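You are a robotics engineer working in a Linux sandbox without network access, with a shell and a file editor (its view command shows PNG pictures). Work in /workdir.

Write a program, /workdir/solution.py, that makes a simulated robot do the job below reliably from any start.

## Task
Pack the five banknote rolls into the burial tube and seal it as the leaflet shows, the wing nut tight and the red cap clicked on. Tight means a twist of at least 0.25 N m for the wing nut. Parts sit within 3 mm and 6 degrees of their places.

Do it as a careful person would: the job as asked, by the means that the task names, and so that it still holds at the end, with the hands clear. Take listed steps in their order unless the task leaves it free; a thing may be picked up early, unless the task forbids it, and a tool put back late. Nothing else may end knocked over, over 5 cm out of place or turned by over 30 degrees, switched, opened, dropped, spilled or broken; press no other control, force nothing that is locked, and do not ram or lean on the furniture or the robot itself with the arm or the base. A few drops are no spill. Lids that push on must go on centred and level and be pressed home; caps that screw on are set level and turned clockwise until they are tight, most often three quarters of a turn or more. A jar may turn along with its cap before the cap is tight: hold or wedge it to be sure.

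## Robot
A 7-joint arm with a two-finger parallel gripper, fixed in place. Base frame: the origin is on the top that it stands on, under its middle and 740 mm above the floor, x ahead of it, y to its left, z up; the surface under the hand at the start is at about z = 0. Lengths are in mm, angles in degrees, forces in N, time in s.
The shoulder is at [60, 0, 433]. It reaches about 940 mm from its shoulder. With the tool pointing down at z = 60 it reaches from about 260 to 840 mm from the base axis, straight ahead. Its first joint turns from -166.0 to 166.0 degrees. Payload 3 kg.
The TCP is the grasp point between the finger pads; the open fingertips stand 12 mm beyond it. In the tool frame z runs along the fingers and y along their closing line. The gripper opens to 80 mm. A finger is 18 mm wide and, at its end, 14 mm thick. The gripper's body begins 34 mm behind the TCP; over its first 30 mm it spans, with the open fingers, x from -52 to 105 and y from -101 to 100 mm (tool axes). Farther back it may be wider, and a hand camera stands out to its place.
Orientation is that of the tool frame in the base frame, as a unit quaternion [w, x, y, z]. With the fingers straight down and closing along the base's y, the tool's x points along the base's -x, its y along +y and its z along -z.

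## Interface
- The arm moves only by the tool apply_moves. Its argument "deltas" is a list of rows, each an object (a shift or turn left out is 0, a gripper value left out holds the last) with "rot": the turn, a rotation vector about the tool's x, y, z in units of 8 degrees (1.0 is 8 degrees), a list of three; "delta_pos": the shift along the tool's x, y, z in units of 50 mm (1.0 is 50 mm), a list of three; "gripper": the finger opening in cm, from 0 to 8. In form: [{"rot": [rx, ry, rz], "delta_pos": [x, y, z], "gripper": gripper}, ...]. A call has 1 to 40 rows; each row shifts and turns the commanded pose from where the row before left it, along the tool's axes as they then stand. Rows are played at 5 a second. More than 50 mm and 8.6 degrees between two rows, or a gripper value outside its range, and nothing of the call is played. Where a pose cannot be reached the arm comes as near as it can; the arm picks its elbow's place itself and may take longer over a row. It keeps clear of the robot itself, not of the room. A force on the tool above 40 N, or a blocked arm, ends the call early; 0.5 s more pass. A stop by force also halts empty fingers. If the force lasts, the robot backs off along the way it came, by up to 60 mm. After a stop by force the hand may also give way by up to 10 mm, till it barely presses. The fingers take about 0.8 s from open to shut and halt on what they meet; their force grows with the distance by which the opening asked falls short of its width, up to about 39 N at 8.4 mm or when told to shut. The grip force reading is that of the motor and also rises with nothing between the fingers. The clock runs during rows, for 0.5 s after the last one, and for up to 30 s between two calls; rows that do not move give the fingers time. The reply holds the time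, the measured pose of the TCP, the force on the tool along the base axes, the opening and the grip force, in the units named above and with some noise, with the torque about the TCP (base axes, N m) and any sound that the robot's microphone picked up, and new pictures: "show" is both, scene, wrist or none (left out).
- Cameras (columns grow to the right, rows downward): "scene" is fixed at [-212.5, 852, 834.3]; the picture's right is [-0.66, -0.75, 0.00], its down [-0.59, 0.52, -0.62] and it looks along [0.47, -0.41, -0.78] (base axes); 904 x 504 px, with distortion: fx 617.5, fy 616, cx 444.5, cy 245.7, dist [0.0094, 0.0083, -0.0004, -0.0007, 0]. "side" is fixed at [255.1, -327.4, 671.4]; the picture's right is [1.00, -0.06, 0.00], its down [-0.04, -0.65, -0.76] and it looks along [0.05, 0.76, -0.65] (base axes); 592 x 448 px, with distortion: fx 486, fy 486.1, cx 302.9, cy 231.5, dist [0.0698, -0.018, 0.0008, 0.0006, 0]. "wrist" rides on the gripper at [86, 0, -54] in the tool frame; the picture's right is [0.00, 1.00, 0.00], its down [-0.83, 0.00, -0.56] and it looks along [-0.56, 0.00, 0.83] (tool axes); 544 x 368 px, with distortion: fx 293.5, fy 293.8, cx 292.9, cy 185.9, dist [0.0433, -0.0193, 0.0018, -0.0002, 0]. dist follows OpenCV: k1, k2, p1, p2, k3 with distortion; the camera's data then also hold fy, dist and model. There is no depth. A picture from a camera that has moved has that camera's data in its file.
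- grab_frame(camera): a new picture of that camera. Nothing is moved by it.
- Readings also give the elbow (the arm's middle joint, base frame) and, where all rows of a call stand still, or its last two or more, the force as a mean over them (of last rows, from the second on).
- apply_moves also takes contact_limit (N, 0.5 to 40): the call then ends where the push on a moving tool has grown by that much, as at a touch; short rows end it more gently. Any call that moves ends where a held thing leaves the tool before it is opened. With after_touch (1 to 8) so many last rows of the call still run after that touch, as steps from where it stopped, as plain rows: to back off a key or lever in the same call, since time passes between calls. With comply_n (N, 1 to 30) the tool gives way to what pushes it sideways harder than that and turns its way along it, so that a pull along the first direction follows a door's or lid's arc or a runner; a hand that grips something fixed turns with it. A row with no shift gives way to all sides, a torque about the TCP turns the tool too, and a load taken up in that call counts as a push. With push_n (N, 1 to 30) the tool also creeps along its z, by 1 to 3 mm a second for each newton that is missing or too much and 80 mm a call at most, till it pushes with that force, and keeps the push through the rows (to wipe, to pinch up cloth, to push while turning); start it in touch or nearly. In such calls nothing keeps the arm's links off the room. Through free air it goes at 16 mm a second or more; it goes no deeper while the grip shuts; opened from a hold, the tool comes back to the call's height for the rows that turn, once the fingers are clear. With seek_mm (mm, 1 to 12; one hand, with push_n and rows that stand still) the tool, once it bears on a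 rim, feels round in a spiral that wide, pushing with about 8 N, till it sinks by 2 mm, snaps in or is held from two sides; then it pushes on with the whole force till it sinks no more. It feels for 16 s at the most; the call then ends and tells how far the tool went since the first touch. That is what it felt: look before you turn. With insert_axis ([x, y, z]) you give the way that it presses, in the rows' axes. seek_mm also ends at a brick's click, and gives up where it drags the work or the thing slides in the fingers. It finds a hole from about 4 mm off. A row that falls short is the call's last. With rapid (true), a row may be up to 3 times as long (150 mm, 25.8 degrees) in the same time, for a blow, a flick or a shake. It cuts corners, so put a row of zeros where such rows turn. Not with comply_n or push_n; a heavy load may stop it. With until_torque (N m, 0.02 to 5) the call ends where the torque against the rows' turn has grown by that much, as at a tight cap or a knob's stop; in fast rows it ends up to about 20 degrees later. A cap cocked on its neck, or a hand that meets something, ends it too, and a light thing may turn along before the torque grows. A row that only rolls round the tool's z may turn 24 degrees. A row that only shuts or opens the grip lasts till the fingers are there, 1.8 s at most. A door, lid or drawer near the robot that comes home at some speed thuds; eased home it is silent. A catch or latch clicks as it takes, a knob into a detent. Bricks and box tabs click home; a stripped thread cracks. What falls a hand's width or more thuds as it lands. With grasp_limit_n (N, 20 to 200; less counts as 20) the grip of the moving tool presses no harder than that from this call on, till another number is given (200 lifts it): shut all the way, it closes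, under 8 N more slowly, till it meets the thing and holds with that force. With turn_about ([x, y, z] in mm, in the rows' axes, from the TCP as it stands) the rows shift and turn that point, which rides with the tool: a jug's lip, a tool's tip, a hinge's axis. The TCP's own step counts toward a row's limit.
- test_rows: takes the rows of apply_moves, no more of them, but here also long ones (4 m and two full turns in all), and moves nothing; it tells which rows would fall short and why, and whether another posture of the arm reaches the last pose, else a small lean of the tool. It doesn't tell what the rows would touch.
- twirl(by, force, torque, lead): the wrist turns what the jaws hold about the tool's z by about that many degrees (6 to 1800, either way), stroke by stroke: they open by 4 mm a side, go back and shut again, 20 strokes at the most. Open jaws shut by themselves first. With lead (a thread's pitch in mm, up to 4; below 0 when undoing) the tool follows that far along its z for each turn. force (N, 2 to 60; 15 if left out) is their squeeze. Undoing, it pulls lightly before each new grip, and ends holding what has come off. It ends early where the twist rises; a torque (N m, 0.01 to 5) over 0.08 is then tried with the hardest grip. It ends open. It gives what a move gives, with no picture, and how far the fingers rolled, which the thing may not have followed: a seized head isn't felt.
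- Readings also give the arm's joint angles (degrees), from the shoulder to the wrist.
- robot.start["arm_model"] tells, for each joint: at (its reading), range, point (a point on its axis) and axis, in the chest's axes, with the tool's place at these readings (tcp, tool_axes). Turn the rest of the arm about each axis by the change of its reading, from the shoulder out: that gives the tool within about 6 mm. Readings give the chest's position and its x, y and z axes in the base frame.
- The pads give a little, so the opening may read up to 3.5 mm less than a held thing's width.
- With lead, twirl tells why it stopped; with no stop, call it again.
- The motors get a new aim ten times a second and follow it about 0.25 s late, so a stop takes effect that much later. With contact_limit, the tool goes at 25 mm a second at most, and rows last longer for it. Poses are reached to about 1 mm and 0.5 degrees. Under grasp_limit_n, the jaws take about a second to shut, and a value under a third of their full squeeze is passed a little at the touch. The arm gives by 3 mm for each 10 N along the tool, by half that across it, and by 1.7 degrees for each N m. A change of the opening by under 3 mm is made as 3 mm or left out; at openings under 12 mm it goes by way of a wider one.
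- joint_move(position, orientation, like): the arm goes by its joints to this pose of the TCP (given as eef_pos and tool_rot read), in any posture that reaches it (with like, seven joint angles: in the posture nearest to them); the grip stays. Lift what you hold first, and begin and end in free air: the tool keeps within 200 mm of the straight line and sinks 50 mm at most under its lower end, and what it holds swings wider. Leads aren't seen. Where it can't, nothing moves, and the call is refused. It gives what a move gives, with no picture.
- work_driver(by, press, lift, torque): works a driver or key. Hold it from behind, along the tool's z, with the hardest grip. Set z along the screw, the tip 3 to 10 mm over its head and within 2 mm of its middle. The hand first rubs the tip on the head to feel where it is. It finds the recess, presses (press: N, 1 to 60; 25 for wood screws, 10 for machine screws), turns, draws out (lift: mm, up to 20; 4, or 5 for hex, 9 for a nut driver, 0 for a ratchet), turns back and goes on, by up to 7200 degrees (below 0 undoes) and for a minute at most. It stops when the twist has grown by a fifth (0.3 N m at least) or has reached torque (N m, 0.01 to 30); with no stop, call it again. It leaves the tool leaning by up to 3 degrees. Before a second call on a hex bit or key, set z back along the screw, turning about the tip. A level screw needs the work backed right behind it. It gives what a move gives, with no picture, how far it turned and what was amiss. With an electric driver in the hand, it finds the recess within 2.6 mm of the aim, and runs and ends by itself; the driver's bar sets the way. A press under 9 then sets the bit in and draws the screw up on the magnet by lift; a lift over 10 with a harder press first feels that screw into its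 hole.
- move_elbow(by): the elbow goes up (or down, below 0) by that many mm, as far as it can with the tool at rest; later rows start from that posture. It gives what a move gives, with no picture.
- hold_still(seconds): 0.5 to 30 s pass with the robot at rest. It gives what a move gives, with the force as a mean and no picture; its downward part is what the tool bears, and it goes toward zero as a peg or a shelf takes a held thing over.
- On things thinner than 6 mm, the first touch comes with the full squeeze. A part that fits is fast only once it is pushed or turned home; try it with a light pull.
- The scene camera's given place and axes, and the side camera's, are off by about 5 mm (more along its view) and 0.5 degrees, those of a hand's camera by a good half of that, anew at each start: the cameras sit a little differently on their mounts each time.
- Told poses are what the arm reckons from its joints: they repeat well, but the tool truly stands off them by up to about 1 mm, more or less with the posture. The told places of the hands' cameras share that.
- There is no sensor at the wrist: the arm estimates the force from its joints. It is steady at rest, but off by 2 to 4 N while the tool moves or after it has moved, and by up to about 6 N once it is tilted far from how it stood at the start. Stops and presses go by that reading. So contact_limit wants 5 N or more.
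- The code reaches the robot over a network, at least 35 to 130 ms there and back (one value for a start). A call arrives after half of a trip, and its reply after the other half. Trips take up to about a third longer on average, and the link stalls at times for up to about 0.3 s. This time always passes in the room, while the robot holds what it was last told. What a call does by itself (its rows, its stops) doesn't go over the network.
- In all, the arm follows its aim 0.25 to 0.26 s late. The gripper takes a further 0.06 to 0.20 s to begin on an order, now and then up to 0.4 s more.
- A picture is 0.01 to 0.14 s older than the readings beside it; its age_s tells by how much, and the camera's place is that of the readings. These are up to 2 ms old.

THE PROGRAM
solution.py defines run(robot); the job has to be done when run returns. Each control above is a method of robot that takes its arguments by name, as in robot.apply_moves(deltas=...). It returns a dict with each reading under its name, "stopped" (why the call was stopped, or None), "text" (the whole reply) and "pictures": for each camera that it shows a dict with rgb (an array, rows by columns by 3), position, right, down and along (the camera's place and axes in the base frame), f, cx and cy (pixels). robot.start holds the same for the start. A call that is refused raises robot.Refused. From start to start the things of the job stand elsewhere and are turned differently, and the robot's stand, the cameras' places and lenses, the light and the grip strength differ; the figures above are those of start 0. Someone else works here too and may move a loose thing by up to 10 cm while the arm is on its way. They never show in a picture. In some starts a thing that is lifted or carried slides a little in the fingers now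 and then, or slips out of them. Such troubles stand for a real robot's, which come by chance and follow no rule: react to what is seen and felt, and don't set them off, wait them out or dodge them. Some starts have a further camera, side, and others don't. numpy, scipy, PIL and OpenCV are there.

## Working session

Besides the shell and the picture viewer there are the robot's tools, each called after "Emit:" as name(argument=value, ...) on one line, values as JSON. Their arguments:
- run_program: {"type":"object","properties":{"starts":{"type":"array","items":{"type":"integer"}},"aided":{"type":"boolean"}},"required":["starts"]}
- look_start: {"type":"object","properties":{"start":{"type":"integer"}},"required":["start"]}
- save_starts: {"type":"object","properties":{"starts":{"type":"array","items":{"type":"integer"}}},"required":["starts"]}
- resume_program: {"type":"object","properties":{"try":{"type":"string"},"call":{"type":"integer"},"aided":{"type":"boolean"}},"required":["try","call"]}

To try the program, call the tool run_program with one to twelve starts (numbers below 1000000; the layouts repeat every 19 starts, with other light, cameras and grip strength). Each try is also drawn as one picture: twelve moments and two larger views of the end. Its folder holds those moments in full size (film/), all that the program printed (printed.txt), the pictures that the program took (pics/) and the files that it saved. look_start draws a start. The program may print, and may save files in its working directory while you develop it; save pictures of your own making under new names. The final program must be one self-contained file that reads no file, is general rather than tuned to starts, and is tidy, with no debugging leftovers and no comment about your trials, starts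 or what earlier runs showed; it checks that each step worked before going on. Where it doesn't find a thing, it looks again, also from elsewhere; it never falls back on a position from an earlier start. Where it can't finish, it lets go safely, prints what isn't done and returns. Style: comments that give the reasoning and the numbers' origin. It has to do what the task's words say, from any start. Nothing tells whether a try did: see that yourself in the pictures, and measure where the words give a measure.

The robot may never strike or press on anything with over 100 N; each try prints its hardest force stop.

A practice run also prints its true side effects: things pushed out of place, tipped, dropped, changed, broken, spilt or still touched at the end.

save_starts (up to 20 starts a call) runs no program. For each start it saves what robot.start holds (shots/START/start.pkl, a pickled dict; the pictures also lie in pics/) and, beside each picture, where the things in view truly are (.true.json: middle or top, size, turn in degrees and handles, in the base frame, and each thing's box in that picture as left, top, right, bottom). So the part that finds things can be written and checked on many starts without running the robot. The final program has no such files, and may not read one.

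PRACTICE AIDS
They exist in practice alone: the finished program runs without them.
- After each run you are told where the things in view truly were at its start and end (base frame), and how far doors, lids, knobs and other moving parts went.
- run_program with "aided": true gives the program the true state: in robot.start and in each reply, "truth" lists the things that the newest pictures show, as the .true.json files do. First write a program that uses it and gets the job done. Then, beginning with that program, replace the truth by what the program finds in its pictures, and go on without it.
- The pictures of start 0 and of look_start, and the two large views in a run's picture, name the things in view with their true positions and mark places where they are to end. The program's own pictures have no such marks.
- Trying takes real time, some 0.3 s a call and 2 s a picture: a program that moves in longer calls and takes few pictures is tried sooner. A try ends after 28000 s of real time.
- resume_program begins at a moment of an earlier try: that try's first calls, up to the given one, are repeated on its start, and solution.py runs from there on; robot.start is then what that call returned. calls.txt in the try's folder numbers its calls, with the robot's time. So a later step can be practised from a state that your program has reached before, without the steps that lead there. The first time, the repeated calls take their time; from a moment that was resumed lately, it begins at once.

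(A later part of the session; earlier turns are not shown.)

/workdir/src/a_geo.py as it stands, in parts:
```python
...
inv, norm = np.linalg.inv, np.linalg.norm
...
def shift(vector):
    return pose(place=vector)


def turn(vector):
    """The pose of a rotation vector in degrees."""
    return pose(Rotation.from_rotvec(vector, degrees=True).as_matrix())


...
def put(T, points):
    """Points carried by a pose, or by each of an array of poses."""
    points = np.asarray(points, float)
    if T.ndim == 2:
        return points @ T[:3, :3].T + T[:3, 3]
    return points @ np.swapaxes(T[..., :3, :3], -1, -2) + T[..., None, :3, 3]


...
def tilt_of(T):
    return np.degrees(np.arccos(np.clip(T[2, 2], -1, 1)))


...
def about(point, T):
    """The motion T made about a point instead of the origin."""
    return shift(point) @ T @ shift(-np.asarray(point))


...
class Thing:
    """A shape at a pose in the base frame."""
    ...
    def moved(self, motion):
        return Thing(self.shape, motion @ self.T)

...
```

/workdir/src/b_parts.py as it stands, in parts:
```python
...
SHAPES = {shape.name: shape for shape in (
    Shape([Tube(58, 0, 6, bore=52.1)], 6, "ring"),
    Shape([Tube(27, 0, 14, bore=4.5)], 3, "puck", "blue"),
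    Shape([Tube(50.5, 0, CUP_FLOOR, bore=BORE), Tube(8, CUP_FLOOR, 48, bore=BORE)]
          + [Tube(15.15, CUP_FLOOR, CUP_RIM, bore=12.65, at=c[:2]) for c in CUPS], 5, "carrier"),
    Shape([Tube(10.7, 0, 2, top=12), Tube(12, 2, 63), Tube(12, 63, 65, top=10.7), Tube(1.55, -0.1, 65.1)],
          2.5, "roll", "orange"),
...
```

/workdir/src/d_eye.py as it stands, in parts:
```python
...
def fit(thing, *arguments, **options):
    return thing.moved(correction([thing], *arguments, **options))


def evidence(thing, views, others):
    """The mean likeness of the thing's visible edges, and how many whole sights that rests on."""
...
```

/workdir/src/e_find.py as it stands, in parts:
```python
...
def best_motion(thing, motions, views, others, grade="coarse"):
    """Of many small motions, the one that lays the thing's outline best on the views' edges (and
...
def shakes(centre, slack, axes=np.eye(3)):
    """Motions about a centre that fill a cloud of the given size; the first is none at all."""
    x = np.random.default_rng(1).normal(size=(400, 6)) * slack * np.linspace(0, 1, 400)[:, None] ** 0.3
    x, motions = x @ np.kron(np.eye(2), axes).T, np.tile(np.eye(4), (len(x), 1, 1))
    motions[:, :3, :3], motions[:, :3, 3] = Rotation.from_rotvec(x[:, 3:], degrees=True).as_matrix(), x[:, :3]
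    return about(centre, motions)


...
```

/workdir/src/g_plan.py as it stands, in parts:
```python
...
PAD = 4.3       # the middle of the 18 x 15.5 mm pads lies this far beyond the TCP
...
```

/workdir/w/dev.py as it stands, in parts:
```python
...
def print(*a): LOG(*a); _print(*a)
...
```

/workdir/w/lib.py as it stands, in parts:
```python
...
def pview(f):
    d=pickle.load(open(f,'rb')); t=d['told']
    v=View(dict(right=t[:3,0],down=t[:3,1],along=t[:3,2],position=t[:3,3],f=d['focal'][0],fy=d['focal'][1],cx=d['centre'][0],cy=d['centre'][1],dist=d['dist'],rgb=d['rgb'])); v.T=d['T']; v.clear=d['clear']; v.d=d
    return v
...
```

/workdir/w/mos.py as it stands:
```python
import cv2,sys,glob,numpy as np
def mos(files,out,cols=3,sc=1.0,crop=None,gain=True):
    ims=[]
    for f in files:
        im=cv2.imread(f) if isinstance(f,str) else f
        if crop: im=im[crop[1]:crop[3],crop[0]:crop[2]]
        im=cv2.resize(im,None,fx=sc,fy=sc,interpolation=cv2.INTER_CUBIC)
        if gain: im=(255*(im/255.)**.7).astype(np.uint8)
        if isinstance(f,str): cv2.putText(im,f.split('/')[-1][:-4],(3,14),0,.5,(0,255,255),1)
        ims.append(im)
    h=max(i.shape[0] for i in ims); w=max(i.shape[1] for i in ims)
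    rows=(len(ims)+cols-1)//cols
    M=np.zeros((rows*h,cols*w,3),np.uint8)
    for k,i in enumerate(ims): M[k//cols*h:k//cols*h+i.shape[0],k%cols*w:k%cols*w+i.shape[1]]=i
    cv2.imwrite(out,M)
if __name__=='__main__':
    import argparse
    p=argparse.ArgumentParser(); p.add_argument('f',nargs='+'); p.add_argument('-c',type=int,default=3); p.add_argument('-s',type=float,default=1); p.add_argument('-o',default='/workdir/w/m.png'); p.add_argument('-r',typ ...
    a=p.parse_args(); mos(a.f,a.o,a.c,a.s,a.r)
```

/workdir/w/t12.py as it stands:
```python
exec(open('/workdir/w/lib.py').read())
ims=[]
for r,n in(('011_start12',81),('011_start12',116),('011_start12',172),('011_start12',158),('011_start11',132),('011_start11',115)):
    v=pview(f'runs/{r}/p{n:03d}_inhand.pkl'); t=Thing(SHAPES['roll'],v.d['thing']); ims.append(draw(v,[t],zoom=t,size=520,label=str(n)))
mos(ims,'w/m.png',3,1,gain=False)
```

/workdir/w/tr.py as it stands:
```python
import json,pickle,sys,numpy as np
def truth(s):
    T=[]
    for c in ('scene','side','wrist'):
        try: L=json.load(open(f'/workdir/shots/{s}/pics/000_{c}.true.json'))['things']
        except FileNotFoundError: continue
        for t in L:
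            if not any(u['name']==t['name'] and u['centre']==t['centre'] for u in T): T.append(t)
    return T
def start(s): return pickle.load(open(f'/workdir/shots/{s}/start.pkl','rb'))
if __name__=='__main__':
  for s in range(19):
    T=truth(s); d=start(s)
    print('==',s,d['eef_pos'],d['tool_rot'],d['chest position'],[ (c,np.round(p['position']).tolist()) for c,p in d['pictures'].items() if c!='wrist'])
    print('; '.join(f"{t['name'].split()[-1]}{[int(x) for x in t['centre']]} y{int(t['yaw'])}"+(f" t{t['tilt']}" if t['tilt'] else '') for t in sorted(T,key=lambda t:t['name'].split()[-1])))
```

View /workdir/w/m.png

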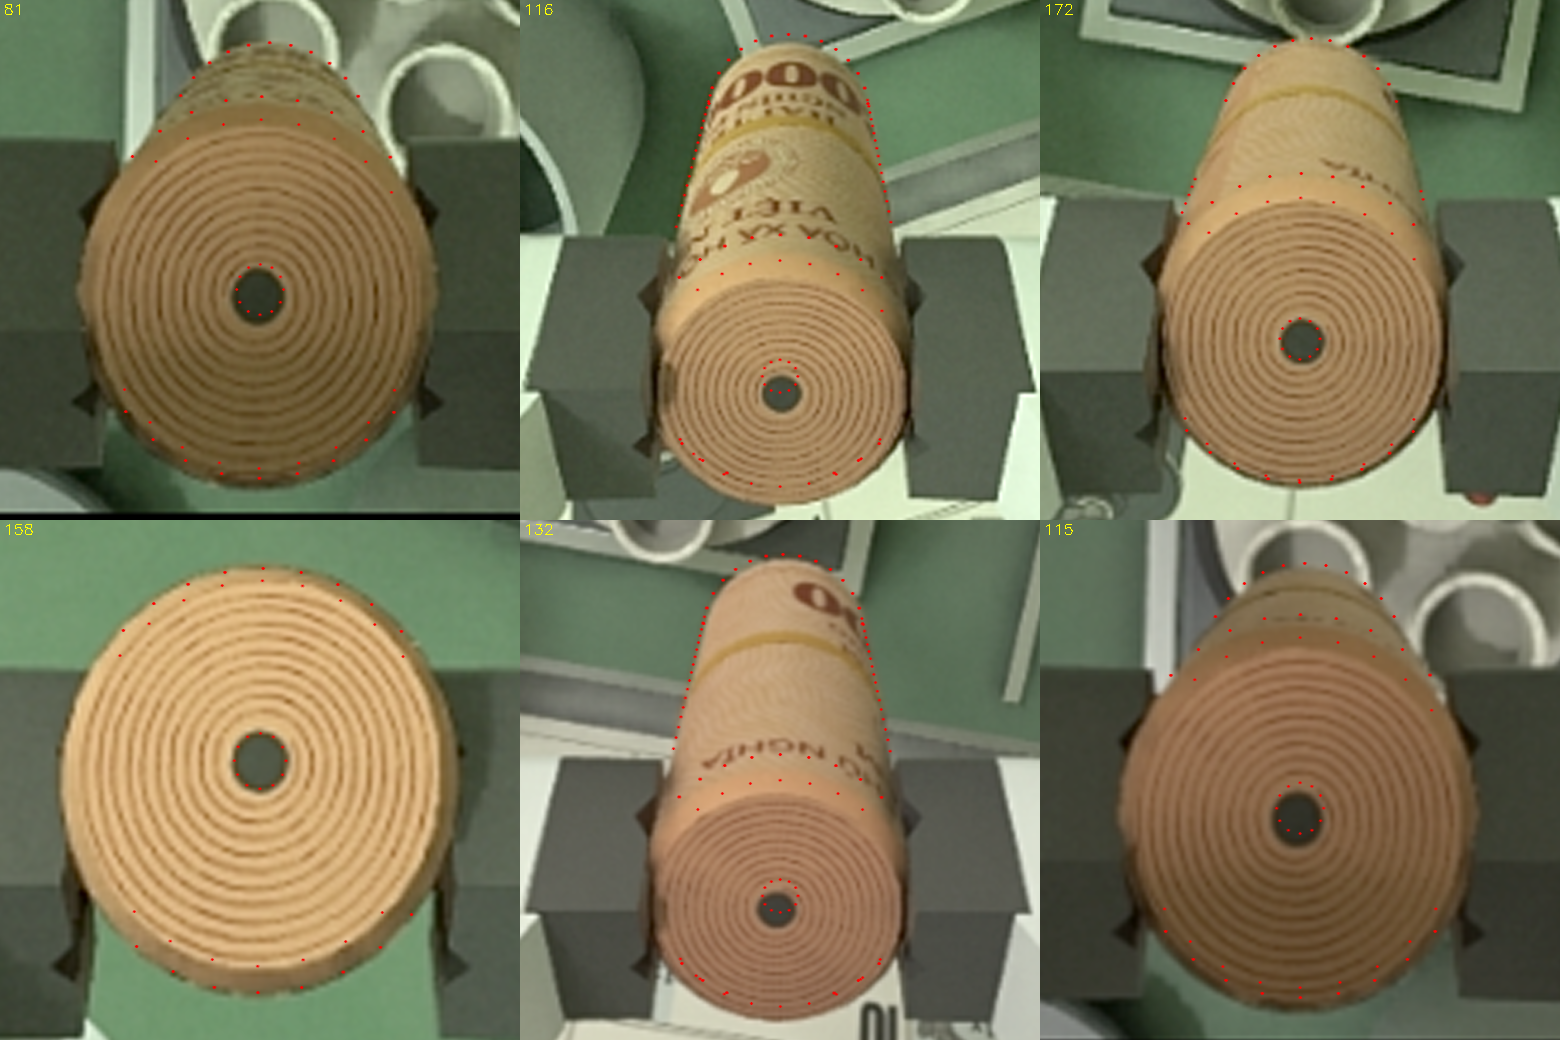

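```bash
cd /workdir; export OMP_NUM_THREADS=1 OPENBLAS_NUM_THREADS=1; sed -i 's/Tube(1.55, -0.1, 65.1)/Tube(1.7, -0.1, 65.1)/' src/b_parts.py; cat >> src/e_find.py <<'E'


def pose_in_hand(thing, view, tool, pad):
    """How a held thing sits in the fingers, and the merit of that. It mostly sits as it was taken,
    but it can sink between the pads and swivel about them: that has to fit clearly better."""
    axes, slack = tool[:3, :3], np.array([1.5, 0.5, 1.5, 0.7, 1.5, 0.7])
    sunk = np.array([shift(-Z * depth) @ about(pad, turn(axes[:, 1] * angle))
                     for depth in range(-2, 16) for angle in range(-15, 16, 3)])
    fits = [fit(thing, [view], [], slack / 2, (3, 2, 1.5), axes)]
    for start in [thing] + [best_motion(thing, motions, [view], [], grade)[1] for motions, grade in (
            (sunk, "coarse"), (sunk, "fine"), (shakes(pad, 3 * slack, axes), "coarse"))]:
        fits.append(fit(start, [view], [], 2 * slack, (5, 3, 2, 1.5), axes))
        for size in (1, 0.4):
            start = best_motion(start, shakes(pad, size * slack, axes), [view], [], "fine")[1]
        fits.append(fit(start, [view], [], slack, (2, 1.5), axes))
    merits = [evidence(t, [view], [])[0] * max(0.8, 1 - 0.03 * norm(t.skin - thing.skin, axis=1).mean()) for t in fits]
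    return fits[np.argmax(merits)], max(merits)
E
cat > w/t15.py <<'E'
exec(open('/workdir/w/lib.py').read())
for r,ns in(('011_start12',(26,45,63,81,98,116,135,158,172,189,206,229)),('011_start11',(26,62,80,97,115,132,160)))[int(sys.argv[1]):][:1]:
  for n in ns:
    v=pview(f'runs/{r}/p{n:03d}_inhand.pkl'); t=Thing(SHAPES[v.d['name']],v.d['thing']); T=v.d['tool']; pad=put(T,Z*PAD); t0=time.time()
    ref,m=pose_in_hand(t,v,T,pad); o=f"{t.name} {m*100:.0f} {(ref.T[:3,3]-t.T[:3,3]).round(1)} t{tilt_of(ref.T):.1f} {time.time()-t0:.1f}s | "
    for dz,a in((3,0),(7,0),(12,0),(0,5),(0,-10),(4,8)):
        t2=ref.moved(shift(Z*dz)@about(put(T,Z*PAD),turn(T[:3,1]*a))); f2,m2=pose_in_hand(t2,v,T,pad); e=f2.T[:3,3]-ref.T[:3,3]
        o+=f"{m2*100:.0f} e{norm(e[:2]):.1f},{e[2]:.0f}; "
    print(o)
E
python3 w/t15.py 0 > /tmp/o0 & python3 w/t15.py 1 > /tmp/o1; wait; cat /tmp/o0 /tmp/o1
```

```text
ring 44 [0.3 0.3 1.4] t1.6 0.1s | 44 e0.1,1; 37 e0.0,1; 37 e0.0,1; 42 e0.0,-1; 39 e0.0,1; 38 e0.1,1; 
puck 59 [ 0.2  0.3 -0.4] t1.8 0.1s | 55 e0.0,0; 48 e0.0,0; 48 e0.0,0; 58 e0.0,0; 55 e0.7,-0; 52 e0.0,0; 
carrier 55 [ 0.9 -0.3 -0. ] t0.3 0.2s | 52 e0.0,0; 45 e0.0,-0; 45 e0.0,-0; 50 e0.0,-0; 45 e0.0,-0; 45 e0.0,-0; 
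roll 42 [-0.2 -0.1  1.2] t0.0 0.2s | 40 e0.2,0; 37 e0.1,0; 37 e0.1,0; 42 e0.2,-0; 41 e8.8,-1; 36 e5.8,-1; 
roll 56 [-0.4 -0.2  0.4] t0.3 0.2s | 52 e0.1,0; 46 e0.1,0; 46 e0.1,0; 53 e2.4,-0; 47 e1.0,0; 46 e1.3,-0; 
roll 51 [ 1.  -0.3  1.1] t0.2 0.3s | 50 e0.0,0; 43 e0.0,0; 43 e0.0,0; 49 e0.0,0; 45 e0.0,0; 44 e0.0,0; 
roll 49 [1.  0.2 1.6] t0.1 0.2s | 47 e0.0,0; 42 e0.0,0; 42 e0.0,0; 48 e0.0,-0; 43 e0.0,0; 42 e0.0,0; 
roll 60 [1.2 0.1 1.4] t1.0 0.2s | 58 e0.1,1; 51 e0.5,0; 51 e0.5,0; 59 e3.4,-0; 53 e0.4,0; 51 e1.5,-0; 
roll 47 [-0.2 -0.1  0.8] t0.1 0.2s | 45 e0.1,0; 39 e0.0,0; 39 e0.0,0; 44 e0.0,0; 46 e7.0,-2; 39 e0.0,0; 
pipe 45 [ 1.  -0.7  0. ] t0.3 0.2s | 43 e0.1,-0; 39 e0.3,1; 38 e0.1,-0; 38 e0.1,-0; 39 e0.1,0; 38 e0.1,-0; 
lid 36 [-0.2 -0.2  0.8] t0.5 0.2s | 33 e0.0,0; 29 e0.0,-0; 29 e0.0,-0; 33 e0.0,-0; 30 e0.0,-0; 30 e0.0,-0; 
washer 57 [ 0.2  0.1 -0.3] t0.6 0.2s | 52 e0.1,0; 46 e1.0,-1; 47 e0.0,0; 56 e0.2,0; 54 e1.0,-1; 50 e0.2,0; 
ring 42 [0.4 0.2 1.1] t1.0 0.1s | 43 e0.0,1; 37 e0.6,3; 35 e0.0,-0; 40 e0.1,-0; 36 e0.0,1; 36 e0.0,1; 
puck 54 [ 0.  -0.2  0. ] t1.3 0.2s | 52 e0.6,-0; 44 e0.0,0; 44 e0.0,0; 53 e0.0,-0; 54 e0.8,-0; 48 e0.6,-0; 
carrier 46 [ 1.9  0.  -7.1] t1.2 0.2s | 52 e0.0,0; 46 e0.0,-0; 46 e0.0,-0; 50 e0.0,-0; 46 e0.0,-0; 46 e0.0,-0; 
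roll 58 [ 0.   0.5 -0.2] t0.6 0.2s | 54 e0.0,0; 47 e0.0,0; 47 e0.0,0; 55 e5.0,-1; 49 e0.0,0; 48 e16.8,-3; 
roll 51 [ 0.1 -0.4  0.9] t0.5 0.2s | 48 e0.0,0; 42 e0.0,0; 42 e0.0,0; 48 e0.1,0; 47 e7.1,-1; 43 e0.1,0; 
roll 53 [0.3 0.5 1.3] t0.6 0.3s | 52 e0.0,0; 45 e0.0,0; 45 e0.0,0; 52 e0.0,0; 46 e0.0,0; 45 e0.0,0; 
roll 38 [-4.5 -6.8  2.6] t0.5 0.2s | 48 e1.8,0; 42 e1.8,0; 42 e1.8,0; 49 e4.8,-0; 44 e9.0,-1; 42 e1.9,0; 
```

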